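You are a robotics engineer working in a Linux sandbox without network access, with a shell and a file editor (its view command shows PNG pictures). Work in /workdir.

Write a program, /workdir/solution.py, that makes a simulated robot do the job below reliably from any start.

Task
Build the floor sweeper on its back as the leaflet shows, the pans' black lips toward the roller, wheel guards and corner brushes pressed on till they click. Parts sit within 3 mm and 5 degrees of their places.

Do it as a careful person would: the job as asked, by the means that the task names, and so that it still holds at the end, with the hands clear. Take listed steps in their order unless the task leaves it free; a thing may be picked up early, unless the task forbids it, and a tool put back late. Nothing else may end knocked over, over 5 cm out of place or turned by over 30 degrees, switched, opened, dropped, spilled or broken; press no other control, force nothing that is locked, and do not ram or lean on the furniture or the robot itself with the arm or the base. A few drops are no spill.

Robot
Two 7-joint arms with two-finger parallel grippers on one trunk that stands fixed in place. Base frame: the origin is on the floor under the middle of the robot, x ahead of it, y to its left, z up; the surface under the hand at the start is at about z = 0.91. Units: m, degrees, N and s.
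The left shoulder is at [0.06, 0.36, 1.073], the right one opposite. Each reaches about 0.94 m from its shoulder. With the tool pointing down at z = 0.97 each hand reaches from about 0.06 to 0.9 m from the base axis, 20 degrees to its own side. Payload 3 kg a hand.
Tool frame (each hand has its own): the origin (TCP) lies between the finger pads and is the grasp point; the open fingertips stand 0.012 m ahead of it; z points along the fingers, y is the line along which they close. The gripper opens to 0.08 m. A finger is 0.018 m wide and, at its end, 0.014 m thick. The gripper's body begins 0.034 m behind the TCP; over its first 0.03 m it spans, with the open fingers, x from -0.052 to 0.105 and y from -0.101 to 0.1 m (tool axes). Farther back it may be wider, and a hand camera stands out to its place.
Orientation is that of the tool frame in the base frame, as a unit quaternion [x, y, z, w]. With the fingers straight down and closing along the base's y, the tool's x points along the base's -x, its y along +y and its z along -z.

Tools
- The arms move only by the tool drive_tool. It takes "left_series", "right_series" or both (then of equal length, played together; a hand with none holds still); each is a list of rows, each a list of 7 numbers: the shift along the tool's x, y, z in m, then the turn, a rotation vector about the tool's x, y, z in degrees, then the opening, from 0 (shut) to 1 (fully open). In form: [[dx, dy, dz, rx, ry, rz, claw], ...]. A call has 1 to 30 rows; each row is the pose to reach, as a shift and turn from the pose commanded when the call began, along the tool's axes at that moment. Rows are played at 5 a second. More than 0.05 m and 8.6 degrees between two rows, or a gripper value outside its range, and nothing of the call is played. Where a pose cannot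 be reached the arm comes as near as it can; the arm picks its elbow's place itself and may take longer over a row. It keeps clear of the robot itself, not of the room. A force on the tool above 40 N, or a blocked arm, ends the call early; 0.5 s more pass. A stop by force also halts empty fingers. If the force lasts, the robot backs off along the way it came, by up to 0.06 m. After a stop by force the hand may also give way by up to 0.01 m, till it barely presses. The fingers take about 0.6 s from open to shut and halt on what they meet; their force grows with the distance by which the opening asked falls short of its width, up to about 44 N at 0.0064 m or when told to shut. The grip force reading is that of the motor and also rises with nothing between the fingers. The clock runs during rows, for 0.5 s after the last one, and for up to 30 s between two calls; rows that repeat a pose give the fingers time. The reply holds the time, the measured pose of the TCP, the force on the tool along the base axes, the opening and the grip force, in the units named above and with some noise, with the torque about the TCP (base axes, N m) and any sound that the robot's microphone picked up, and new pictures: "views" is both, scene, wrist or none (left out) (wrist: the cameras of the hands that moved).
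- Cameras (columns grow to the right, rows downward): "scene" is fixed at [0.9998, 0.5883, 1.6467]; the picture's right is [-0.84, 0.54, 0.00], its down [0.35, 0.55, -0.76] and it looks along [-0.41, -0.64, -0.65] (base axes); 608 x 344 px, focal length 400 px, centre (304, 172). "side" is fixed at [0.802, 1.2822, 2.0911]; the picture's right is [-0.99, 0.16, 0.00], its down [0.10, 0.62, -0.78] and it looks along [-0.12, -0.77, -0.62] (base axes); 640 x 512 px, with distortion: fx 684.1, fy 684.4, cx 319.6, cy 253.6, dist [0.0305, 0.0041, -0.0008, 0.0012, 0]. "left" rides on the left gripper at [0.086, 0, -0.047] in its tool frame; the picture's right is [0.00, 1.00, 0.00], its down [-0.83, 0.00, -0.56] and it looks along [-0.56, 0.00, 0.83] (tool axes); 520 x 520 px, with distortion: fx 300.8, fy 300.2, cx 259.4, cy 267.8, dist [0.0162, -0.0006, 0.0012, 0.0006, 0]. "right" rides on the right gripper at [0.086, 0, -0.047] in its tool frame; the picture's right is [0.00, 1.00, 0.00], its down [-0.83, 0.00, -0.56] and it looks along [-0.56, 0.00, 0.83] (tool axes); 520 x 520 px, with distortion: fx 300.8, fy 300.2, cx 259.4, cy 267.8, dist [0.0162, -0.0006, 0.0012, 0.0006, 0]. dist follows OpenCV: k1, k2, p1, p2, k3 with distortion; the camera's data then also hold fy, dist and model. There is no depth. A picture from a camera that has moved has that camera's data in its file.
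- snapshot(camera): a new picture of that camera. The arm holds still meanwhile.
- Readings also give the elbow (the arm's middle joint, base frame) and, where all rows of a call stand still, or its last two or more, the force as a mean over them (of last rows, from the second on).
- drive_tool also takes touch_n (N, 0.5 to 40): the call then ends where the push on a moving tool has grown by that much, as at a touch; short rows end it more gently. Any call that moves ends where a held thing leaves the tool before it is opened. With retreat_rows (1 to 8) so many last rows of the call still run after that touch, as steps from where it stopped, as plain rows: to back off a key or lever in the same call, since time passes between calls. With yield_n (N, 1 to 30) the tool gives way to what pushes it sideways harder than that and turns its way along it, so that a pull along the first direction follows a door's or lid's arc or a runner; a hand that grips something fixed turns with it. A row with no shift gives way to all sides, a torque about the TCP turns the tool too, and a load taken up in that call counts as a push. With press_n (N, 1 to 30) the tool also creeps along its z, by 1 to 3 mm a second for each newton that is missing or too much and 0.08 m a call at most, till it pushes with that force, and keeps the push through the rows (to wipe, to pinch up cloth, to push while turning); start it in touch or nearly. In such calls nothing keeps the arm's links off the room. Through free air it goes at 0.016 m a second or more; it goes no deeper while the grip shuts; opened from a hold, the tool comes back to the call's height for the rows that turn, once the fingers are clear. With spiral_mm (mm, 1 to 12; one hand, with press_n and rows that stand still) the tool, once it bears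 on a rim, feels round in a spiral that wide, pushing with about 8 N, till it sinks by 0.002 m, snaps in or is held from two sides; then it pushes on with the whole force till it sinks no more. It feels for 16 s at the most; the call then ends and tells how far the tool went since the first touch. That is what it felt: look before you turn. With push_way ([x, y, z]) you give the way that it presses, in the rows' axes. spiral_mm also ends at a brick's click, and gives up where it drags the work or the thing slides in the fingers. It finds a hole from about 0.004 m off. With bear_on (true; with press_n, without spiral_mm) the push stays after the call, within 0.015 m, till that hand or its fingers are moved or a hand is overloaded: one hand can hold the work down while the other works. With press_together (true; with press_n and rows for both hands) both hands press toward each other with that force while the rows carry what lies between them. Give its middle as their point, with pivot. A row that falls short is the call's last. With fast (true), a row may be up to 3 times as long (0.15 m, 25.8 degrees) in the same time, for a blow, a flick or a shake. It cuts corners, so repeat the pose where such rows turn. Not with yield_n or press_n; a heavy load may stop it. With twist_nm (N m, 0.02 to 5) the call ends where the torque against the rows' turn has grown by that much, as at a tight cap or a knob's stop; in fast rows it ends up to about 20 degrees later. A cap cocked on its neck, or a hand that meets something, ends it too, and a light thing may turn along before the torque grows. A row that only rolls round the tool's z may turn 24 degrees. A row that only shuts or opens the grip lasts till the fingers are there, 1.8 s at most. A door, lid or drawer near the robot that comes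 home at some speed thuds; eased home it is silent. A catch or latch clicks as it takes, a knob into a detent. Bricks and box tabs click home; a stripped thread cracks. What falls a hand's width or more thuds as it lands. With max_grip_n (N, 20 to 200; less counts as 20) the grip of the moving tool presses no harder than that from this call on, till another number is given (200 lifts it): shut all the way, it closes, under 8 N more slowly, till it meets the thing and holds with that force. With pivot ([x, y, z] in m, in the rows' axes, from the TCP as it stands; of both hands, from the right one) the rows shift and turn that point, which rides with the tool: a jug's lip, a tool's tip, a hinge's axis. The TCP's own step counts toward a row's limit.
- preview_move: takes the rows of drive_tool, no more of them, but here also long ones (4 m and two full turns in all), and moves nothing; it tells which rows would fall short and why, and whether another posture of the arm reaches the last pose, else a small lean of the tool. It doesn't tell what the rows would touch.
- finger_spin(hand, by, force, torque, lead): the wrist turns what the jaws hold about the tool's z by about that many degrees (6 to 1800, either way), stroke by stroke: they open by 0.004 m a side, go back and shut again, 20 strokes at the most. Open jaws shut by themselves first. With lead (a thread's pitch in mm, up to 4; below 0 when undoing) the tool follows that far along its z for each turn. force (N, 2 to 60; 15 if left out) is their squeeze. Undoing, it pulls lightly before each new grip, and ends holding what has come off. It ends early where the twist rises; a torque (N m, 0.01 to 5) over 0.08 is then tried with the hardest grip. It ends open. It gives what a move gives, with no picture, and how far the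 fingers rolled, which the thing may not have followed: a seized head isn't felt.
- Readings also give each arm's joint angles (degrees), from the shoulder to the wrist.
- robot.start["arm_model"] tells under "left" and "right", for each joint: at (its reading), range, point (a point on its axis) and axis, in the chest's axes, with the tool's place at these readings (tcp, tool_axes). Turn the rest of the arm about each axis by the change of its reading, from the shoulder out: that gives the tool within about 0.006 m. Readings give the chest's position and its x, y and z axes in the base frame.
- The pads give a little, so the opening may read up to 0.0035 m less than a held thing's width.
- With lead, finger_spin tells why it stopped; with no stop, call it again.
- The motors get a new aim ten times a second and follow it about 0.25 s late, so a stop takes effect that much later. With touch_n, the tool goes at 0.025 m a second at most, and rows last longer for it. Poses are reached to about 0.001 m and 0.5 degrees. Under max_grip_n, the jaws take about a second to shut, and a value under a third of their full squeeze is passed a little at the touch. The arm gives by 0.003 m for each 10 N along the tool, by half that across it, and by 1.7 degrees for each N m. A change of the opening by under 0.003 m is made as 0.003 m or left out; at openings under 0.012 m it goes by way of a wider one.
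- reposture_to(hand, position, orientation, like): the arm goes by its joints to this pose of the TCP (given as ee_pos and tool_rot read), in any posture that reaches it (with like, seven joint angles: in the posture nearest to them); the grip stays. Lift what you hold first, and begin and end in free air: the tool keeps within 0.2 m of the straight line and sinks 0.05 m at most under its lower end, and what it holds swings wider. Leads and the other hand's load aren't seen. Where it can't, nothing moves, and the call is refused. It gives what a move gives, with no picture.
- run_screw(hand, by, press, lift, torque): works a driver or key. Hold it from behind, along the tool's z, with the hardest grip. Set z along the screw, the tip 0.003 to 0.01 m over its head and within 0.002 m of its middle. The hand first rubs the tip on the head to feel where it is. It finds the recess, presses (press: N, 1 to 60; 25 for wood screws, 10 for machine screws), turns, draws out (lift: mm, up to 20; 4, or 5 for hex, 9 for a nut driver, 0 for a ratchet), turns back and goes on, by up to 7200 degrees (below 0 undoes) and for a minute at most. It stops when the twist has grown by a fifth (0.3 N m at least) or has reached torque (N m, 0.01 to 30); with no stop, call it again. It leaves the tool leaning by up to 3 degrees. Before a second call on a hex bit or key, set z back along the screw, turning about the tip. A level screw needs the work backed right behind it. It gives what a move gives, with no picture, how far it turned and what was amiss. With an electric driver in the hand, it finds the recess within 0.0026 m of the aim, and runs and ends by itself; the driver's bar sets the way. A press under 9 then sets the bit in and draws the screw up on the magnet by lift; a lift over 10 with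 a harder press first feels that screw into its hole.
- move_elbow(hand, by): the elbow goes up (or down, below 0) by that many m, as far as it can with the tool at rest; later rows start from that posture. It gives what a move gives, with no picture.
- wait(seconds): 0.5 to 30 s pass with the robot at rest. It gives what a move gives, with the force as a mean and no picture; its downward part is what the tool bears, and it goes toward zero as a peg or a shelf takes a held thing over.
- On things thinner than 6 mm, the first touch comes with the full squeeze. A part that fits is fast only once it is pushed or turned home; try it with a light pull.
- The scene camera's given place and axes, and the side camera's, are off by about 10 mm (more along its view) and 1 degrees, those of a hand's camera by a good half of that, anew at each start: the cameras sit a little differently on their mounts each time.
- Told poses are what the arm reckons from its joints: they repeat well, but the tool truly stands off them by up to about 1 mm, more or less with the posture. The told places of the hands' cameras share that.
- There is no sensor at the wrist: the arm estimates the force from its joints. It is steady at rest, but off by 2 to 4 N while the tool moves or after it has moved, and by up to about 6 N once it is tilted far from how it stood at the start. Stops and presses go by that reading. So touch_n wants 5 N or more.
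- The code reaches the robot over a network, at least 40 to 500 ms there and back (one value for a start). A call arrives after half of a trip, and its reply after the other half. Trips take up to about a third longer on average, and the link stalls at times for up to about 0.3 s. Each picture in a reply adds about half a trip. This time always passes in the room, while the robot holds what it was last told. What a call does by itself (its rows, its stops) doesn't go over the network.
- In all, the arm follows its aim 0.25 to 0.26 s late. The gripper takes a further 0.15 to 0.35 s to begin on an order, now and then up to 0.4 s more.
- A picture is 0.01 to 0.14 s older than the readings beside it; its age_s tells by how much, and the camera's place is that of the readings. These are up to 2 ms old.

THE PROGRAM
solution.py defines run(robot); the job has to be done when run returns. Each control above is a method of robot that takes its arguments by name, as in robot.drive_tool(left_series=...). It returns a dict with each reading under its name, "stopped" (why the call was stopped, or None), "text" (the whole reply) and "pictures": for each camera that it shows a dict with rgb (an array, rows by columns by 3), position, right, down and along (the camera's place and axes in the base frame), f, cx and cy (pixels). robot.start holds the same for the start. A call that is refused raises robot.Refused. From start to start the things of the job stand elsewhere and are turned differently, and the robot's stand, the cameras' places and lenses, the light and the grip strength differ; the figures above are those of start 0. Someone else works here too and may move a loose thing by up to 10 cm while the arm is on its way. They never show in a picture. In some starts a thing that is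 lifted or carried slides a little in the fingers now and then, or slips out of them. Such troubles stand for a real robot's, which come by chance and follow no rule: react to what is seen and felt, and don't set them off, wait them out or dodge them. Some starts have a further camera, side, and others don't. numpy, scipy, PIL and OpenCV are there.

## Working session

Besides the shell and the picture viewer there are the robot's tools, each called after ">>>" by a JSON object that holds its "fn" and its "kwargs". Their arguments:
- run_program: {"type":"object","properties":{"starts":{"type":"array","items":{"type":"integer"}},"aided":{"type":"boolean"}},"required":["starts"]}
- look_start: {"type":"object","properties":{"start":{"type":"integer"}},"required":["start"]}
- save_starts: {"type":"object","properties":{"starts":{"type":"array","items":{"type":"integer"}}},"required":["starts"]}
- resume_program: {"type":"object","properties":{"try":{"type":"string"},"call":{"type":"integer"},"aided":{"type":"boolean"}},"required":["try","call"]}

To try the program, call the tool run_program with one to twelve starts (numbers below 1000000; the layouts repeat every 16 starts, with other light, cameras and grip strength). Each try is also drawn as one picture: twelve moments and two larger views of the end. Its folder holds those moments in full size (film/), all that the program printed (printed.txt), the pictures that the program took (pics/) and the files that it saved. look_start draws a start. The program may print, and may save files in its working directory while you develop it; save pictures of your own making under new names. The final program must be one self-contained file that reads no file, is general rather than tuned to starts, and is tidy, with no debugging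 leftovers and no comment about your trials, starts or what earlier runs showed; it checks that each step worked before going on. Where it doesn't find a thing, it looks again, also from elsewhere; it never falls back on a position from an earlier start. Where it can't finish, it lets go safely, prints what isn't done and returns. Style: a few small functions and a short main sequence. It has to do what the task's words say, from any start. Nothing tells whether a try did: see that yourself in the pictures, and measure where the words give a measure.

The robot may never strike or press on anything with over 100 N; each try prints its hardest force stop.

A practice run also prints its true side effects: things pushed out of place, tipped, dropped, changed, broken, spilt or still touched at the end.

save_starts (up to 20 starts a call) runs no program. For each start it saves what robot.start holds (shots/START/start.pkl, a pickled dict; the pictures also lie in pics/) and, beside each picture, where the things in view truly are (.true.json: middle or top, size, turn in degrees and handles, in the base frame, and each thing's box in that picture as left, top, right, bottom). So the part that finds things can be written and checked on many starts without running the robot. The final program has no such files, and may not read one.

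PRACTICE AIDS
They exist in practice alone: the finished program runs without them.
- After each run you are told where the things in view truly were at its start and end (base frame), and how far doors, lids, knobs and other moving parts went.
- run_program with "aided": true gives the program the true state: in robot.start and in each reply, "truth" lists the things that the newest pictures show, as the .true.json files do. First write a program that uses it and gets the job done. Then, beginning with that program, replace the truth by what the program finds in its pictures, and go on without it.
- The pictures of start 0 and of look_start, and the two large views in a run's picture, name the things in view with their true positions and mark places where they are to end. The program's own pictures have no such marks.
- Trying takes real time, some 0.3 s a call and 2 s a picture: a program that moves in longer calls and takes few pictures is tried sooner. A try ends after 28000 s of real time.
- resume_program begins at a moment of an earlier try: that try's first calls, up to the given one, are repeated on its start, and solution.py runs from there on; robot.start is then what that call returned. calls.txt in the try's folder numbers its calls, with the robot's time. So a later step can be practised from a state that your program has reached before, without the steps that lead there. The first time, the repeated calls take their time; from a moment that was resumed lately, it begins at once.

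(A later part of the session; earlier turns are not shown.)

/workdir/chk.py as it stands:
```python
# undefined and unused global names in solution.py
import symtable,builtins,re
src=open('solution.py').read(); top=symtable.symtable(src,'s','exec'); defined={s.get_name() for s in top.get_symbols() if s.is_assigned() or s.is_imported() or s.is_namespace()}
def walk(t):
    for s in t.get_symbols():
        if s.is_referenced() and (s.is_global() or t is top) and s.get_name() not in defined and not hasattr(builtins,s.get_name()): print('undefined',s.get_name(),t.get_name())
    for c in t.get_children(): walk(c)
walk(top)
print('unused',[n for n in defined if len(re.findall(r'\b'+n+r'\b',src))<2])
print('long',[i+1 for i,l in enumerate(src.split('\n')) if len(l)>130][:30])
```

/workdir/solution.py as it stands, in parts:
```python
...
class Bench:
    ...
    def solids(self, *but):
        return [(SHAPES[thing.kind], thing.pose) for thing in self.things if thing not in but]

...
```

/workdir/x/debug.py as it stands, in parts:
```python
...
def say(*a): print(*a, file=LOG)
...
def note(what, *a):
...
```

```bash
cd /workdir && cat >> x/debug.py <<'EOF'
_sight = sight
def sight(bench, view, thing, doubt, trials=None):
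    found = _sight(bench, view, thing, doubt, trials)
    note("fit", view, thing.kind, thing.pose, found, bench.solids(thing))
    return found
EOF
cat > final.sh <<'EOF'
#!/bin/bash
# joins the modules into solution.py without the debug hooks
cd /workdir; cat src/[a-y]_*.py | grep -v '^ *note(' > solution.py; python3 -m py_compile solution.py; wc -l solution.py; python3 chk.py
grep -n 'note(\|say(\|open(\|truth\|pickle' solution.py
EOF
chmod +x final.sh; ./final.sh; python3 -m pyflakes solution.py 2>&1 | head; grep -n '#' solution.py | grep -v '# ----'; grep -n "print(" solution.py
```

```text
1786 solution.py
undefined self top
undefined pose top
undefined c top
undefined d top
undefined upper top
unused ['run']
long []
python3.13: No module named pyflakes
210:# Mixes of red, green and blue that are higher on a material than beside it.
213:# The same for one material in front of another.
223:# Edges in a shape's own frame: points on them, their ways along and outward, and their signatures.
446:# A mark: a clue shows at this height on these patches (x, y, length, width) and not on those; in mm.
561:STRETCH = 0.7185  # from shoulder to wrist
671:            # Rows count from the commanded pose, which is not told; it lies between the asked and the measured one.
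731:    tried: list = field(default_factory=list)  # the arms that have gone for it, with the tool's pose
774:    seats: list  # its places in the housing's frame
775:    depth: float  # how far above its seat it can first meet the housing
776:    perch: float  # how far above its seat it stays at the least if it has missed the way in
777:    ends: tuple  # two points of it that tell whether it is down
778:    width: float  # what the fingers close on, along its y
779:    tips: float  # how low the fingertips may go
780:    twins: tuple = ENDS  # turns that leave it looking the same
781:    offsets: tuple = (0,)  # places along its x where it may be held
782:    leans: tuple = (0,)  # turns of the tool about its y
783:    rolls: tuple = (0,)  # turns of the tool about its x, which the closing fingers make it follow
800:LEDGES = seats([-105.5, 105.5], [30, -30], 40)  # where the comb can lie across the walls for a new grip
804:# Fingers that close on a part askew, or off its middle, move it on the counter: by so many degrees and mm.
810:# A plan takes a part as if it were turned by twin, with the tool at grasp in that frame, to a target in the
811:# housing's frame, or with none to a free spot. With a nudge, it only moves the part to where it can be taken so.
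935:        self.astray = []  # parts that have to be found anew, with their last known poses
1078:# Where a thing's own frame lies from the frame of its marks, and the step between the turns that are tried.
1210:# How a fallen part can lie: its turns about the upright, its pitches, the sets of rolls between which it topples,
1211:# and the roll from which it surely settles the right way up.
1347:# Trials and doubts for a held part that has stayed, slid or pivoted in the fingers.
1417:    if part.kind == "roller":  # from so near its bristles give no outline, so it is seated by touch
1463:# Ways into a tight seat, one end first and then against that wall: x, y, z in mm and a tilt in degrees.
1196:            print(f"the {arm.side} hand's camera could not be calibrated, so that hand stays idle")
1770:            print("looking again:", trouble)
1785:            print("stopped:", trouble)
1786:    print("not done: " + ", ".join(unfinished(bench)) if unfinished(bench) else "the sweeper is built")
```

```bash
cd /workdir && rm -rf /tmp/src_023 && cp -r src /tmp/src_023 && cp solution.py /tmp/solution_023.py && df -h /workdir | tail -1
```

```text
/dev/vda        252G  8.4G   73G  11% /
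```

>>> {"fn": "run_program", "kwargs": {"starts": [100,101,102,103,104,105,106,107,108,109]}}

```text
start 100: the program ran to its end; ended at 883 s after 345 calls; force stops 0; side effects: none; picture: runs/023_start100/film.png
truly, at the start (base frame, m): red sweeper housing middle [0.454, 0.468, 0.934], turned -92.0 degrees; yellow comb middle [0.576, 0.715, 0.914], turned -92.0 degrees; brush roller middle [0.645, 0.667, 0.94], turned -94.0 degrees; grey dust pan middle [0.353, 0.706, 0.934], turned -84.0 degrees; grey dust pan middle [0.459, 0.721, 0.934], turned -72.0 degrees; sweeper wheel middle [0.385, 0.129, 0.942], turned -92.0 degrees; sweeper wheel middle [0.461, 0.127, 0.942], turned -92.0 degrees; sweeper wheel middle [0.537, 0.124, 0.942], turned -92.0 degrees; sweeper wheel middle [0.613, 0.122, 0.942], turned -92.0 degrees; black wheel guard middle [0.436, 0.293, 0.917], turned -86.0 degrees; black wheel guard middle [0.415, 0.21, 0.917], turned -86.0 degrees; corner brush middle [0.567, 0.24, 0.922], turned 85.0 degrees; corner brush middle [0.633, 0.256, 0.922], turned 136.0 degrees; corner brush middle [0.662, 0.359, 0.922], turned 171.0 degrees; corner brush middle [0.647, 0.495, 0.922], turned -40.0 degrees; wheel rack middle [0.5, 0.125, 0.928], turned -92.0 degrees
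truly, at the end (base frame, m): red sweeper housing middle [0.459, 0.472, 0.934], turned -93.0 degrees; yellow comb middle [0.459, 0.472, 0.918], turned -93.0 degrees; brush roller middle [0.459, 0.472, 0.945], turned 87.0 degrees; grey dust pan middle [0.401, 0.475, 0.938], turned 87.0 degrees; grey dust pan middle [0.516, 0.47, 0.938], turned -93.0 degrees; sweeper wheel middle [0.396, 0.37, 0.942], turned -93.0 degrees; sweeper wheel middle [0.512, 0.364, 0.942], turned -93.0 degrees; sweeper wheel middle [0.406, 0.581, 0.942], turned -93.0 degrees; sweeper wheel middle [0.521, 0.575, 0.942], turned -93.0 degrees; black wheel guard middle [0.453, 0.367, 0.957], turned -94.0 degrees; black wheel guard middle [0.464, 0.577, 0.957], turned -93.0 degrees; corner brush middle [0.568, 0.361, 0.954], turned 113.0 degrees; corner brush middle [0.349, 0.582, 0.954], turned 166.0 degrees; corner brush middle [0.579, 0.571, 0.954], turned -177.0 degrees; corner brush middle [0.339, 0.373, 0.954], turned -40.0 degrees
truly, parts that move: top sink unit drawer slides from 0 (shut) to 475 (open) mm: 0 at the start, 0 to 0 on the way, 0 at the end; soap dispenser pump slides from 0 (shut) to 13 (open) mm: -0 at the start, -0 to -0 on the way, -0 at the end
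looking again: the roller is not where it was
looking again: the pan is not where it was
looking again: lifting the pan was stopped: stopped in row 6 (left hand): the held thing left the tool; the commanded pose is now the measured one
the sweeper is built

start 101: the program ran to its end; ended at 821 s after 358 calls; force stops 0; side effects: none; picture: runs/023_start101/film.png
truly, at the start (base frame, m): red sweeper housing middle [0.581, -0.003, 0.934], turned -140.0 degrees; yellow comb middle [0.906, 0.006, 0.914], turned -126.0 degrees; brush roller middle [0.857, 0.073, 0.94], turned -135.0 degrees; grey dust pan middle [0.689, 0.237, 0.934], turned -134.0 degrees; grey dust pan middle [0.805, 0.136, 0.934], turned -131.0 degrees; sweeper wheel middle [0.271, -0.205, 0.942], turned -132.0 degrees; sweeper wheel middle [0.328, -0.256, 0.942], turned -132.0 degrees; sweeper wheel middle [0.385, -0.306, 0.942], turned -132.0 degrees; sweeper wheel middle [0.441, -0.357, 0.942], turned -132.0 degrees; black wheel guard middle [0.429, -0.112, 0.917], turned -129.0 degrees; black wheel guard middle [0.354, -0.157, 0.917], turned -140.0 degrees; corner brush middle [0.526, -0.206, 0.922], turned 43.0 degrees; corner brush middle [0.468, -0.255, 0.922], turned 38.0 degrees; corner brush middle [0.674, -0.163, 0.922], turned 112.0 degrees; corner brush middle [0.565, -0.255, 0.922], turned 53.0 degrees; wheel rack middle [0.357, -0.281, 0.928], turned -132.0 degrees
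truly, at the end (base frame, m): red sweeper housing middle [0.581, -0.003, 0.934], turned -140.0 degrees; yellow comb middle [0.58, -0.003, 0.918], turned -140.0 degrees; brush roller middle [0.581, -0.003, 0.945], turned -140.0 degrees; grey dust pan middle [0.544, 0.042, 0.938], turned 40.0 degrees; grey dust pan middle [0.618, -0.048, 0.938], turned -140.0 degrees; sweeper wheel middle [0.626, 0.109, 0.942], turned -141.0 degrees; sweeper wheel middle [0.536, -0.115, 0.942], turned -140.0 degrees; sweeper wheel middle [0.462, -0.025, 0.942], turned -140.0 degrees; sweeper wheel middle [0.7, 0.019, 0.942], turned -140.0 degrees; black wheel guard middle [0.662, 0.064, 0.957], turned -140.0 degrees; black wheel guard middle [0.499, -0.07, 0.957], turned -140.0 degrees; corner brush middle [0.573, -0.159, 0.954], turned 105.0 degrees; corner brush middle [0.735, -0.025, 0.954], turned 85.0 degrees; corner brush middle [0.426, 0.019, 0.954], turned -107.0 degrees; corner brush middle [0.588, 0.152, 0.954], turned 108.0 degrees
truly, parts that move: top sink unit drawer slides from 0 (shut) to 475 (open) mm: 0 at the start, 0 to 0 on the way, 0 at the end
looking again: the brush is not where it was
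the sweeper is built

start 102: the program ran to its end; ended at 760 s after 324 calls; force stops 0; side effects: none; picture: runs/023_start102/film.png
truly, at the start (base frame, m): red sweeper housing middle [0.723, 0.059, 0.934], turned -138.0 degrees; yellow comb middle [0.915, 0.2, 0.914], turned -141.0 degrees; brush roller middle [0.966, 0.158, 0.94], turned -132.0 degrees; grey dust pan middle [0.79, 0.347, 0.934], turned -140.0 degrees; grey dust pan middle [0.884, 0.283, 0.934], turned -129.0 degrees; sweeper wheel middle [0.418, -0.097, 0.942], turned -142.0 degrees; sweeper wheel middle [0.465, -0.157, 0.942], turned -142.0 degrees; sweeper wheel middle [0.511, -0.217, 0.942], turned -142.0 degrees; sweeper wheel middle [0.558, -0.277, 0.942], turned -142.0 degrees; black wheel guard middle [0.576, -0.044, 0.917], turned -132.0 degrees; black wheel guard middle [0.47, -0.037, 0.917], turned -137.0 degrees; corner brush middle [0.572, 0.159, 0.922], turned -77.0 degrees; corner brush middle [0.59, -0.166, 0.922], turned 40.0 degrees; corner brush middle [0.674, -0.155, 0.922], turned 51.0 degrees; corner brush middle [0.639, -0.213, 0.922], turned 44.0 degrees; wheel rack middle [0.488, -0.188, 0.928], turned -142.0 degrees
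truly, at the end (base frame, m): red sweeper housing middle [0.724, 0.058, 0.934], turned -138.0 degrees; yellow comb middle [0.724, 0.059, 0.918], turned -138.0 degrees; brush roller middle [0.724, 0.059, 0.945], turned -138.0 degrees; grey dust pan middle [0.685, 0.102, 0.938], turned 42.0 degrees; grey dust pan middle [0.763, 0.016, 0.938], turned -137.0 degrees; sweeper wheel middle [0.607, 0.03, 0.942], turned -138.0 degrees; sweeper wheel middle [0.685, -0.055, 0.942], turned -137.0 degrees; sweeper wheel middle [0.763, 0.172, 0.942], turned -137.0 degrees; sweeper wheel middle [0.841, 0.086, 0.942], turned -137.0 degrees; black wheel guard middle [0.802, 0.129, 0.957], turned -138.0 degrees; black wheel guard middle [0.646, -0.013, 0.957], turned -137.0 degrees; corner brush middle [0.724, 0.214, 0.954], turned -77.0 degrees; corner brush middle [0.569, 0.073, 0.954], turned 85.0 degrees; corner brush middle [0.879, 0.044, 0.954], turned 21.0 degrees; corner brush middle [0.724, -0.097, 0.954], turned 159.0 degrees
truly, parts that move: top sink unit drawer slides from 0 (shut) to 475 (open) mm: 0 at the start, 0 to 0 on the way, 0 at the end
the sweeper is built

start 103: the program ran to its end; ended at 716 s after 316 calls; force stops 0; side effects: none; picture: runs/023_start103/film.png
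truly, at the start (base frame, m): red sweeper housing middle [0.615, 0.108, 0.934], turned -133.0 degrees; yellow comb middle [0.862, 0.23, 0.914], turned -131.0 degrees; brush roller middle [0.91, 0.162, 0.94], turned -124.0 degrees; grey dust pan middle [0.72, 0.341, 0.934], turned -133.0 degrees; grey dust pan middle [0.8, 0.283, 0.934], turned -128.0 degrees; sweeper wheel middle [0.314, -0.064, 0.942], turned -135.0 degrees; sweeper wheel middle [0.367, -0.118, 0.942], turned -135.0 degrees; sweeper wheel middle [0.42, -0.172, 0.942], turned -135.0 degrees; sweeper wheel middle [0.474, -0.226, 0.942], turned -135.0 degrees; black wheel guard middle [0.457, -0.006, 0.917], turned -135.0 degrees; black wheel guard middle [0.434, -0.084, 0.917], turned -135.0 degrees; corner brush middle [0.732, -0.03, 0.922], turned -69.0 degrees; corner brush middle [0.574, -0.204, 0.922], turned -147.0 degrees; corner brush middle [0.644, -0.123, 0.922], turned 67.0 degrees; corner brush middle [0.516, -0.315, 0.922], turned -25.0 degrees; wheel rack middle [0.394, -0.146, 0.928], turned -135.0 degrees
truly, at the end (base frame, m): red sweeper housing middle [0.616, 0.104, 0.934], turned -134.0 degrees; yellow comb middle [0.617, 0.104, 0.918], turned -134.0 degrees; brush roller middle [0.617, 0.104, 0.945], turned -134.0 degrees; grey dust pan middle [0.575, 0.144, 0.938], turned 46.0 degrees; grey dust pan middle [0.658, 0.064, 0.938], turned -134.0 degrees; sweeper wheel middle [0.731, 0.139, 0.942], turned -134.0 degrees; sweeper wheel middle [0.647, 0.22, 0.942], turned -134.0 degrees; sweeper wheel middle [0.501, 0.068, 0.942], turned -134.0 degrees; sweeper wheel middle [0.584, -0.013, 0.942], turned -134.0 degrees; black wheel guard middle [0.542, 0.028, 0.957], turned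 -134.0 degrees; black wheel guard middle [0.69, 0.18, 0.957], turned -134.0 degrees; corner brush middle [0.607, 0.259, 0.954], turned -72.0 degrees; corner brush middle [0.772, 0.099, 0.954], turned -163.0 degrees; corner brush middle [0.625, -0.051, 0.954], turned 101.0 degrees; corner brush middle [0.46, 0.109, 0.954], turned 42.0 degrees
truly, parts that move: top sink unit drawer slides from 0 (shut) to 475 (open) mm: 0 at the start, 0 to 0 on the way, 0 at the end
the sweeper is built

start 104: the program ran to its end; ended at 830 s after 325 calls; force stops 0; side effects: none; picture: runs/023_start104/film.png
truly, at the start (base frame, m): red sweeper housing middle [0.673, 0.056, 0.934], turned -134.0 degrees; yellow comb middle [0.902, 0.222, 0.914], turned -146.0 degrees; brush roller middle [0.929, 0.142, 0.94], turned -137.0 degrees; grey dust pan middle [0.77, 0.303, 0.934], turned -131.0 degrees; grey dust pan middle [0.827, 0.243, 0.934], turned -135.0 degrees; sweeper wheel middle [0.355, -0.11, 0.942], turned -135.0 degrees; sweeper wheel middle [0.409, -0.164, 0.942], turned -135.0 degrees; sweeper wheel middle [0.463, -0.217, 0.942], turned -135.0 degrees; sweeper wheel middle [0.517, -0.271, 0.942], turned -135.0 degrees; black wheel guard middle [0.548, -0.073, 0.917], turned 45.0 degrees; black wheel guard middle [0.473, -0.098, 0.917], turned -133.0 degrees; corner brush middle [0.596, -0.38, 0.922], turned 24.0 degrees; corner brush middle [0.446, 0.023, 0.922], turned -77.0 degrees; corner brush middle [0.642, -0.167, 0.922], turned -136.0 degrees; corner brush middle [0.552, -0.208, 0.922], turned -148.0 degrees; wheel rack middle [0.436, -0.191, 0.928], turned -135.0 degrees
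truly, at the end (base frame, m): red sweeper housing middle [0.671, 0.054, 0.934], turned -136.0 degrees; yellow comb middle [0.671, 0.054, 0.918], turned -136.0 degrees; brush roller middle [0.672, 0.055, 0.945], turned -136.0 degrees; grey dust pan middle [0.631, 0.096, 0.938], turned 44.0 degrees; grey dust pan middle [0.712, 0.013, 0.938], turned -135.0 degrees; sweeper wheel middle [0.706, 0.169, 0.942], turned -136.0 degrees; sweeper wheel middle [0.787, 0.087, 0.942], turned -136.0 degrees; sweeper wheel middle [0.637, -0.061, 0.942], turned -136.0 degrees; sweeper wheel middle [0.556, 0.022, 0.942], turned -136.0 degrees; black wheel guard middle [0.747, 0.128, 0.957], turned 44.0 degrees; black wheel guard middle [0.596, -0.019, 0.957], turned -134.0 degrees; corner brush middle [0.516, 0.063, 0.954], turned 141.0 degrees; corner brush middle [0.676, -0.101, 0.954], turned -113.0 degrees; corner brush middle [0.666, 0.21, 0.954], turned -137.0 degrees; corner brush middle [0.827, 0.045, 0.954], turned -102.0 degrees
truly, parts that move: top sink unit drawer slides from 0 (shut) to 475 (open) mm: 0 at the start, 0 to 0 on the way, 0 at the end
the sweeper is built

start 105: the program ran to its end; ended at 751 s after 314 calls; force stops 0; side effects: none; picture: runs/023_start105/film.png
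truly, at the start (base frame, m): red sweeper housing middle [0.647, 0.134, 0.934], turned -140.0 degrees; yellow comb middle [0.889, 0.264, 0.914], turned -138.0 degrees; brush roller middle [0.931, 0.221, 0.94], turned -136.0 degrees; grey dust pan middle [0.764, 0.357, 0.934], turned -136.0 degrees; grey dust pan middle [0.835, 0.303, 0.934], turned -132.0 degrees; sweeper wheel middle [0.351, -0.047, 0.942], turned -138.0 degrees; sweeper wheel middle [0.401, -0.104, 0.942], turned -138.0 degrees; sweeper wheel middle [0.452, -0.161, 0.942], turned -138.0 degrees; sweeper wheel middle [0.502, -0.217, 0.942], turned -138.0 degrees; black wheel guard middle [0.498, 0.027, 0.917], turned -134.0 degrees; black wheel guard middle [0.458, -0.049, 0.917], turned -135.0 degrees; corner brush middle [0.589, -0.084, 0.922], turned -80.0 degrees; corner brush middle [0.553, -0.147, 0.922], turned -27.0 degrees; corner brush middle [0.73, -0.032, 0.922], turned 45.0 degrees; corner brush middle [0.62, -0.295, 0.922], turned -44.0 degrees; wheel rack middle [0.427, -0.133, 0.928], turned -138.0 degrees
truly, at the end (base frame, m): red sweeper housing middle [0.653, 0.131, 0.934], turned -141.0 degrees; yellow comb middle [0.653, 0.131, 0.918], turned 39.0 degrees; brush roller middle [0.654, 0.131, 0.945], turned -141.0 degrees; grey dust pan middle [0.618, 0.177, 0.938], turned 39.0 degrees; grey dust pan middle [0.69, 0.086, 0.938], turned -141.0 degrees; sweeper wheel middle [0.772, 0.151, 0.942], turned -142.0 degrees; sweeper wheel middle [0.607, 0.02, 0.942], turned -141.0 degrees; sweeper wheel middle [0.535, 0.111, 0.942], turned -141.0 degrees; sweeper wheel middle [0.7, 0.242, 0.942], turned -142.0 degrees; black wheel guard middle [0.736, 0.197, 0.957], turned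 -142.0 degrees; black wheel guard middle [0.571, 0.065, 0.957], turned -141.0 degrees; corner brush middle [0.664, 0.286, 0.954], turned -62.0 degrees; corner brush middle [0.807, 0.107, 0.954], turned 70.0 degrees; corner brush middle [0.643, -0.024, 0.954], turned 49.0 degrees; corner brush middle [0.499, 0.156, 0.954], turned 29.0 degrees
truly, parts that move: top sink unit drawer slides from 0 (shut) to 475 (open) mm: 0 at the start, 0 to 0 on the way, 0 at the end
the sweeper is built

start 106: the program ran to its end; ended at 794 s after 337 calls; force stops 0; side effects: none; picture: runs/023_start106/film.png
truly, at the start (base frame, m): red sweeper housing middle [0.643, 0.002, 0.934], turned -136.0 degrees; yellow comb middle [0.878, 0.122, 0.914], turned -135.0 degrees; brush roller middle [0.937, 0.06, 0.94], turned -118.0 degrees; grey dust pan middle [0.777, 0.241, 0.934], turned -141.0 degrees; grey dust pan middle [0.856, 0.183, 0.934], turned -136.0 degrees; sweeper wheel middle [0.343, -0.184, 0.942], turned -132.0 degrees; sweeper wheel middle [0.399, -0.235, 0.942], turned -132.0 degrees; sweeper wheel middle [0.456, -0.286, 0.942], turned -132.0 degrees; sweeper wheel middle [0.513, -0.336, 0.942], turned -132.0 degrees; black wheel guard middle [0.515, -0.128, 0.917], turned -136.0 degrees; black wheel guard middle [0.465, -0.176, 0.917], turned -137.0 degrees; corner brush middle [0.744, -0.161, 0.922], turned -33.0 degrees; corner brush middle [0.562, -0.281, 0.922], turned 9.0 degrees; corner brush middle [0.615, -0.319, 0.922], turned -42.0 degrees; corner brush middle [0.566, -0.415, 0.922], turned -38.0 degrees; sweeper leaflet middle [0.821, -0.311, 1.043], turned -134.0 degrees
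truly, at the end (base frame, m): red sweeper housing middle [0.645, 0.004, 0.934], turned -137.0 degrees; yellow comb middle [0.645, 0.005, 0.918], turned -137.0 degrees; brush roller middle [0.646, 0.004, 0.945], turned -137.0 degrees; grey dust pan middle [0.605, 0.046, 0.938], turned 43.0 degrees; grey dust pan middle [0.685, -0.038, 0.938], turned -137.0 degrees; sweeper wheel middle [0.529, -0.025, 0.942], turned -137.0 degrees; sweeper wheel middle [0.682, 0.119, 0.942], turned -137.0 degrees; sweeper wheel middle [0.762, 0.035, 0.942], turned -137.0 degrees; sweeper wheel middle [0.608, -0.11, 0.942], turned -137.0 degrees; black wheel guard middle [0.722, 0.076, 0.957], turned -137.0 degrees; black wheel guard middle [0.568, -0.068, 0.957], turned -136.0 degrees; corner brush middle [0.8, -0.008, 0.954], turned -4.0 degrees; corner brush middle [0.643, 0.16, 0.954], turned 67.0 degrees; corner brush middle [0.49, 0.016, 0.954], turned 98.0 degrees; corner brush middle [0.647, -0.152, 0.954], turned 42.0 degrees
truly, parts that move: top sink unit drawer slides from 0 (shut) to 475 (open) mm: 0 at the start, 0 to 0 on the way, 0 at the end
looking again: the guard is not where it was
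the sweeper is built

start 107: the program ran to its end; ended at 767 s after 317 calls; force stops 0; side effects: none; picture: runs/023_start107/film.png
truly, at the start (base frame, m): red sweeper housing middle [0.613, 0.096, 0.934], turned -131.0 degrees; yellow comb middle [0.831, 0.238, 0.914], turned -126.0 degrees; brush roller middle [0.874, 0.182, 0.94], turned -137.0 degrees; grey dust pan middle [0.75, 0.353, 0.934], turned -135.0 degrees; grey dust pan middle [0.782, 0.281, 0.934], turned -135.0 degrees; sweeper wheel middle [0.3, -0.062, 0.942], turned -134.0 degrees; sweeper wheel middle [0.355, -0.115, 0.942], turned -134.0 degrees; sweeper wheel middle [0.409, -0.168, 0.942], turned -134.0 degrees; sweeper wheel middle [0.464, -0.221, 0.942], turned -134.0 degrees; black wheel guard middle [0.49, -0.038, 0.917], turned -134.0 degrees; black wheel guard middle [0.421, -0.071, 0.917], turned -133.0 degrees; corner brush middle [0.76, -0.007, 0.922], turned 1.0 degrees; corner brush middle [0.518, -0.166, 0.922], turned 52.0 degrees; corner brush middle [0.716, -0.058, 0.922], turned 26.0 degrees; corner brush middle [0.577, -0.196, 0.922], turned 138.0 degrees; wheel rack middle [0.383, -0.142, 0.928], turned -134.0 degrees
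truly, at the end (base frame, m): red sweeper housing middle [0.62, 0.092, 0.934], turned -132.0 degrees; yellow comb middle [0.62, 0.092, 0.918], turned -132.0 degrees; brush roller middle [0.621, 0.092, 0.945], turned -132.0 degrees; grey dust pan middle [0.577, 0.131, 0.938], turned 48.0 degrees; grey dust pan middle [0.663, 0.053, 0.938], turned -132.0 degrees; sweeper wheel middle [0.733, 0.131, 0.942], turned -132.0 degrees; sweeper wheel middle [0.507, 0.052, 0.942], turned -132.0 degrees; sweeper wheel middle [0.593, -0.025, 0.942], turned -132.0 degrees; sweeper wheel middle [0.647, 0.209, 0.942], turned -132.0 degrees; black wheel guard middle [0.549, 0.013, 0.957], turned -131.0 degrees; black wheel guard middle [0.69, 0.171, 0.957], turned -132.0 degrees; corner brush middle [0.636, -0.063, 0.954], turned 3.0 degrees; corner brush middle [0.464, 0.09, 0.954], turned 118.0 degrees; corner brush middle [0.604, 0.247, 0.954], turned 27.0 degrees; corner brush middle [0.775, 0.094, 0.954], turned 131.0 degrees
truly, parts that move: top sink unit drawer slides from 0 (shut) to 475 (open) mm: 0 at the start, 0 to 0 on the way, 0 at the end
the sweeper is built

start 108: the program ran to its end; ended at 627 s after 300 calls; force stops 0; side effects: none; picture: runs/023_start108/film.png
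truly, at the start (base frame, m): red sweeper housing middle [0.462, 0.454, 0.934], turned -91.0 degrees; yellow comb middle [0.508, 0.726, 0.914], turned -87.0 degrees; brush roller middle [0.651, 0.683, 0.94], turned -93.0 degrees; grey dust pan middle [0.343, 0.695, 0.934], turned -84.0 degrees; grey dust pan middle [0.449, 0.705, 0.934], turned 92.0 degrees; sweeper wheel middle [0.379, 0.095, 0.942], turned -87.0 degrees; sweeper wheel middle [0.455, 0.099, 0.942], turned -87.0 degrees; sweeper wheel middle [0.531, 0.103, 0.942], turned -87.0 degrees; sweeper wheel middle [0.606, 0.108, 0.942], turned -87.0 degrees; black wheel guard middle [0.448, 0.283, 0.917], turned -87.0 degrees; black wheel guard middle [0.426, 0.199, 0.917], turned -84.0 degrees; corner brush middle [0.647, 0.357, 0.922], turned 90.0 degrees; corner brush middle [0.642, 0.21, 0.922], turned 132.0 degrees; corner brush middle [0.599, 0.271, 0.922], turned 3.0 degrees; corner brush middle [0.653, 0.469, 0.922], turned 113.0 degrees; wheel rack middle [0.493, 0.101, 0.928], turned -87.0 degrees
truly, at the end (base frame, m): red sweeper housing middle [0.468, 0.456, 0.934], turned -91.0 degrees; yellow comb middle [0.468, 0.456, 0.918], turned 89.0 degrees; brush roller middle [0.468, 0.456, 0.945], turned -90.0 degrees; grey dust pan middle [0.526, 0.456, 0.938], turned -91.0 degrees; grey dust pan middle [0.41, 0.457, 0.938], turned 89.0 degrees; sweeper wheel middle [0.525, 0.349, 0.942], turned -91.0 degrees; sweeper wheel middle [0.409, 0.351, 0.942], turned -91.0 degrees; sweeper wheel middle [0.41, 0.562, 0.942], turned -91.0 degrees; sweeper wheel middle [0.527, 0.561, 0.942], turned -91.0 degrees; black wheel guard middle [0.469, 0.561, 0.957], turned -91.0 degrees; black wheel guard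 middle [0.467, 0.35, 0.957], turned -90.0 degrees; corner brush middle [0.352, 0.352, 0.954], turned 105.0 degrees; corner brush middle [0.582, 0.35, 0.954], turned 167.0 degrees; corner brush middle [0.584, 0.56, 0.954], turned 93.0 degrees; corner brush middle [0.354, 0.562, 0.954], turned 129.0 degrees
truly, parts that move: top sink unit drawer slides from 0 (shut) to 475 (open) mm: 0 at the start, 0 to 0 on the way, 0 at the end; soap dispenser pump slides from 0 (shut) to 13 (open) mm: -0 at the start, -0 to -0 on the way, -0 at the end
the sweeper is built

start 109: the program ran to its end; ended at 802 s after 316 calls; force stops 0; side effects: none; picture: runs/023_start109/film.png
truly, at the start (base frame, m): red sweeper housing middle [0.598, 0.036, 0.934], turned -137.0 degrees; yellow comb middle [0.885, 0.065, 0.914], turned 49.0 degrees; brush roller middle [0.854, 0.132, 0.94], turned -130.0 degrees; grey dust pan middle [0.737, 0.288, 0.934], turned -121.0 degrees; grey dust pan middle [0.805, 0.204, 0.934], turned -132.0 degrees; sweeper wheel middle [0.31, -0.169, 0.942], turned -130.0 degrees; sweeper wheel middle [0.368, -0.219, 0.942], turned -130.0 degrees; sweeper wheel middle [0.426, -0.268, 0.942], turned -130.0 degrees; sweeper wheel middle [0.484, -0.317, 0.942], turned -130.0 degrees; black wheel guard middle [0.465, -0.08, 0.917], turned -136.0 degrees; black wheel guard middle [0.408, -0.116, 0.917], turned -136.0 degrees; corner brush middle [0.552, -0.282, 0.922], turned -19.0 degrees; corner brush middle [0.512, -0.224, 0.922], turned -146.0 degrees; corner brush middle [0.601, -0.235, 0.922], turned -53.0 degrees; corner brush middle [0.665, -0.165, 0.922], turned -41.0 degrees; wheel rack middle [0.397, -0.244, 0.928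], turned -130.0 degrees
truly, at the end (base frame, m): red sweeper housing middle [0.601, 0.031, 0.934], turned -136.0 degrees; yellow comb middle [0.601, 0.031, 0.918], turned 44.0 degrees; brush roller middle [0.601, 0.031, 0.945], turned -136.0 degrees; grey dust pan middle [0.641, -0.011, 0.938], turned -136.0 degrees; grey dust pan middle [0.561, 0.073, 0.938], turned 44.0 degrees; sweeper wheel middle [0.717, 0.063, 0.942], turned -136.0 degrees; sweeper wheel middle [0.485, -0.001, 0.942], turned -135.0 degrees; sweeper wheel middle [0.637, 0.145, 0.942], turned -136.0 degrees; sweeper wheel middle [0.566, -0.085, 0.942], turned -136.0 degrees; black wheel guard middle [0.677, 0.104, 0.957], turned -136.0 degrees; black wheel guard middle [0.525, -0.043, 0.957], turned -136.0 degrees; corner brush middle [0.597, 0.186, 0.954], turned 87.0 degrees; corner brush middle [0.756, 0.021, 0.954], turned -105.0 degrees; corner brush middle [0.605, -0.125, 0.954], turned 99.0 degrees; corner brush middle [0.446, 0.04, 0.954], turned -9.0 degrees
truly, parts that move: top sink unit drawer slides from 0 (shut) to 475 (open) mm: 0 at the start, 0 to 0 on the way, 0 at the end
the sweeper is built
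```

```bash
cd /workdir && ls runs/023_start100 runs/023_start100/film; head -c 1200 runs/023_start100/calls.txt; echo; for s in 100 101 102 103 104 105 106 107 108 109; do echo $s $(grep -ci snap runs/023_start$s/calls.txt) $(grep -ci thud runs/023_start$s/calls.txt); done
```

```text
runs/023_start100:
calls.txt
film
film.png
pics
printed.txt
solution.py

runs/023_start100/film:
00_0s.png
01_24s.png
02_53s.png
03_81s.png
04_141s.png
05_188s.png
06_269s.png
07_352s.png
08_461s.png
09_576s.png
10_728s.png
11_883s.png
1 1.3 s drive_tool
2 2.6 s drive_tool
3 2.9 s snapshot
4 10.7 s drive_tool
5 11.7 s drive_tool
6 13.7 s drive_tool
7 13.9 s snapshot
8 16.7 s drive_tool
9 17.0 s snapshot
10 20.8 s drive_tool
11 21.1 s snapshot
12 23.9 s drive_tool
13 24.1 s snapshot
14 29.6 s drive_tool
15 30.8 s drive_tool
16 31.0 s snapshot
17 34.4 s drive_tool
18 34.6 s snapshot
19 37.6 s drive_tool
20 37.9 s snapshot
21 48.2 s drive_tool
22 48.4 s snapshot
23 50.6 s drive_tool
24 50.8 s snapshot
25 53.4 s drive_tool
26 53.6 s snapshot
27 61.0 s drive_tool
28 61.3 s snapshot
29 64.3 s drive_tool
30 64.5 s snapshot
31 67.7 s drive_tool
32 68.0 s snapshot
33 71.2 s drive_tool
34 71.5 s snapshot
35 74.9 s drive_tool
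36 75.1 s snapshot
37 78.1 s drive_tool
38 78.3 s snapshot
39 80.8 s drive_tool
40 81.0 s snapshot
41 83.3 s drive_tool
42 83.6 s snapshot
43 86.3 s drive_tool
44 86.5 s snapshot
45 89.8 s drive_tool
46 90.1 s snapshot
47 125.0 s drive_tool
48 125.2 s snapshot
49 127.7 s drive_tool
50 130.8 s drive_tool
51 132.4 s drive_tool
52 134.8 s drive_tool
53 135.0 s snapshot
54 141.1 s drive_tool
55 142.5 s drive_tool
56 142.7 s snapshot
57 144.9 s drive_tool
58 150.1 s drive_tool
59 153.8 s drive_tool
60 155.3
100 98 0
101 94 0
102 85 0
103 83 0
104 82 0
105 81 0
106 91 0
107 84 0
108 79 0
109 84 0
```

View /workdir/runs/023_start100/film.png

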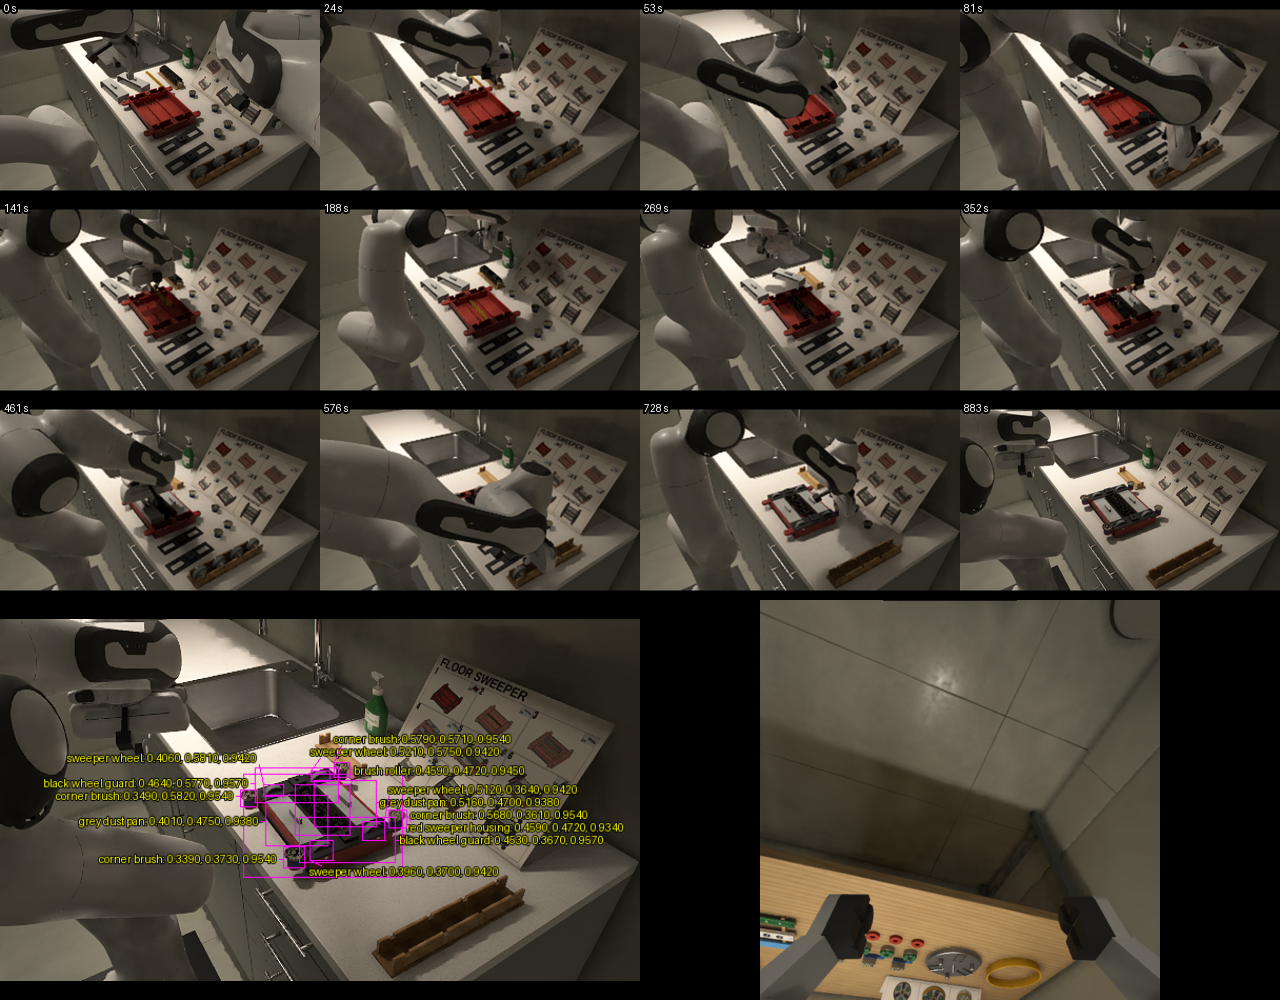

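```bash
cd /workdir && cat > endchk.py <<'EOF'
# endchk.py FILE: rows "start: housing; comb; roller; 2 pans; 4 wheels; 2 guards; 4 brushes", each "x y z yaw" in mm/deg
import sys, numpy as np, itertools
SEAT=dict(comb=([(0,0)],918),roller=([(0,0)],945),pan=([(0,58.5),(0,-58.5)],938),wheel=([(a*105.5,b*58) for a in(1,-1) for b in(1,-1)],942),
          guard=([(105.5,0),(-105.5,0)],957),brush=([(a*105,b*115) for a in(1,-1) for b in(1,-1)],954))
ORDER=['comb','roller']+['pan']*2+['wheel']*4+['guard']*2+['brush']*4
for l in open(sys.argv[1]):
    if not l.strip(): continue
    s,r=l.split(':'); P=np.array([[float(v) for v in p.split()] for p in r.split(';')]); H=P[0]; best=None
    for dy in np.arange(-.5,.51,.1):   # the told yaw is rounded to a degree
        a=np.radians(H[3]+dy); R=np.array([[np.cos(a),np.sin(a)],[-np.sin(a),np.cos(a)]]); d=[];ang=[];dz=[];used=set();lips=True
        for k,p in zip(ORDER,P[1:]):
            q=R@(p[:2]-H[:2]); e=[np.linalg.norm(q-t) for t in SEAT[k][0]]; i=int(np.argmin(e)); used.add((k,i)); d.append(e[i]); dz.append(abs(p[2]-SEAT[k][1]))
            rel=(p[3]-H[3])%360
            if k!='brush': ang.append(abs((rel+90)%180-90))
            if k=='pan': lips&=(abs((rel+180)%360-180)<90)==(q[1]>0)
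        if best is None or max(d)<best[0]: best=(max(d),max(dz),max(ang),len(used),lips)
    print(s,'worst level miss %.1f mm, height miss %.0f mm, turn %.0f deg, seats filled %d/14, lips toward roller %s'%best)
EOF
cat > /tmp/end023.txt <<'EOF'
100: 459 472 934 -93;459 472 918 -93;459 472 945 87;401 475 938 87;516 470 938 -93;396 370 942 -93;512 364 942 -93;406 581 942 -93;521 575 942 -93;453 367 957 -94;464 577 957 -93;568 361 954 0;349 582 954 0;579 571 954 0;339 373 954 0
101: 581 -3 934 -140;580 -3 918 -140;581 -3 945 -140;544 42 938 40;618 -48 938 -140;626 109 942 -141;536 -115 942 -140;462 -25 942 -140;700 19 942 -140;662 64 957 -140;499 -70 957 -140;573 -159 954 0;735 -25 954 0;426 19 954 0;588 152 954 0
102: 724 58 934 -138;724 59 918 -138;724 59 945 -138;685 102 938 42;763 16 938 -137;607 30 942 -138;685 -55 942 -137;763 172 942 -137;841 86 942 -137;802 129 957 -138;646 -13 957 -137;724 214 954 0;569 73 954 0;879 44 954 0;724 -97 954 0
103: 616 104 934 -134;617 104 918 -134;617 104 945 -134;575 144 938 46;658 64 938 -134;731 139 942 -134;647 220 942 -134;501 68 942 -134;584 -13 942 -134;542 28 957 -134;690 180 957 -134;607 259 954 0;772 99 954 0;625 -51 954 0;460 109 954 0
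104: 671 54 934 -136;671 54 918 -136;672 55 945 -136;631 96 938 44;712 13 938 -135;706 169 942 -136;787 87 942 -136;637 -61 942 -136;556 22 942 -136;747 128 957 44;596 -19 957 -134;516 63 954 0;676 -101 954 0;666 210 954 0;827 45 954 0
105: 653 131 934 -141;653 131 918 39;654 131 945 -141;618 177 938 39;690 86 938 -141;772 151 942 -142;607 20 942 -141;535 111 942 -141;700 242 942 -142;736 197 957 -142;571 65 957 -141;664 286 954 0;807 107 954 0;643 -24 954 0;499 156 954 0
106: 645 4 934 -137;645 5 918 -137;646 4 945 -137;605 46 938 43;685 -38 938 -137;529 -25 942 -137;682 119 942 -137;762 35 942 -137;608 -110 942 -137;722 76 957 -137;568 -68 957 -136;800 -8 954 0;643 160 954 0;490 16 954 0;647 -152 954 0
107: 620 92 934 -132;620 92 918 -132;621 92 945 -132;577 131 938 48;663 53 938 -132;733 131 942 -132;507 52 942 -132;593 -25 942 -132;647 209 942 -132;549 13 957 -131;690 171 957 -132;636 -63 954 0;464 90 954 0;604 247 954 0;775 94 954 0
108: 468 456 934 -91;468 456 918 89;468 456 945 -90;526 456 938 -91;410 457 938 89;525 349 942 -91;409 351 942 -91;410 562 942 -91;527 561 942 -91;469 561 957 -91;467 350 957 -90;352 352 954 0;582 350 954 0;584 560 954 0;354 562 954 0
109: 601 31 934 -136;601 31 918 44;601 31 945 -136;641 -11 938 -136;561 73 938 44;717 63 942 -136;485 -1 942 -135;637 145 942 -136;566 -85 942 -136;677 104 957 -136;525 -43 957 -136;597 186 954 0;756 21 954 0;605 -125 954 0;446 40 954 0
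EOF
python3 endchk.py /tmp/end023.txt; ls runs/023_start100/pics | tail -4
```

```text
100 worst level miss 1.6 mm, height miss 0 mm, turn 1 deg, seats filled 14/14, lips toward roller True
101 worst level miss 1.0 mm, height miss 0 mm, turn 1 deg, seats filled 14/14, lips toward roller True
102 worst level miss 1.2 mm, height miss 0 mm, turn 1 deg, seats filled 14/14, lips toward roller True
103 worst level miss 1.2 mm, height miss 0 mm, turn 0 deg, seats filled 14/14, lips toward roller True
104 worst level miss 1.4 mm, height miss 0 mm, turn 2 deg, seats filled 14/14, lips toward roller True
105 worst level miss 1.4 mm, height miss 0 mm, turn 1 deg, seats filled 14/14, lips toward roller True
106 worst level miss 1.1 mm, height miss 0 mm, turn 1 deg, seats filled 14/14, lips toward roller True
107 worst level miss 1.0 mm, height miss 0 mm, turn 1 deg, seats filled 14/14, lips toward roller True
108 worst level miss 1.0 mm, height miss 0 mm, turn 1 deg, seats filled 14/14, lips toward roller True
109 worst level miss 1.2 mm, height miss 0 mm, turn 1 deg, seats filled 14/14, lips toward roller True
380_left.json
380_left.png
382_left.json
382_left.png
```

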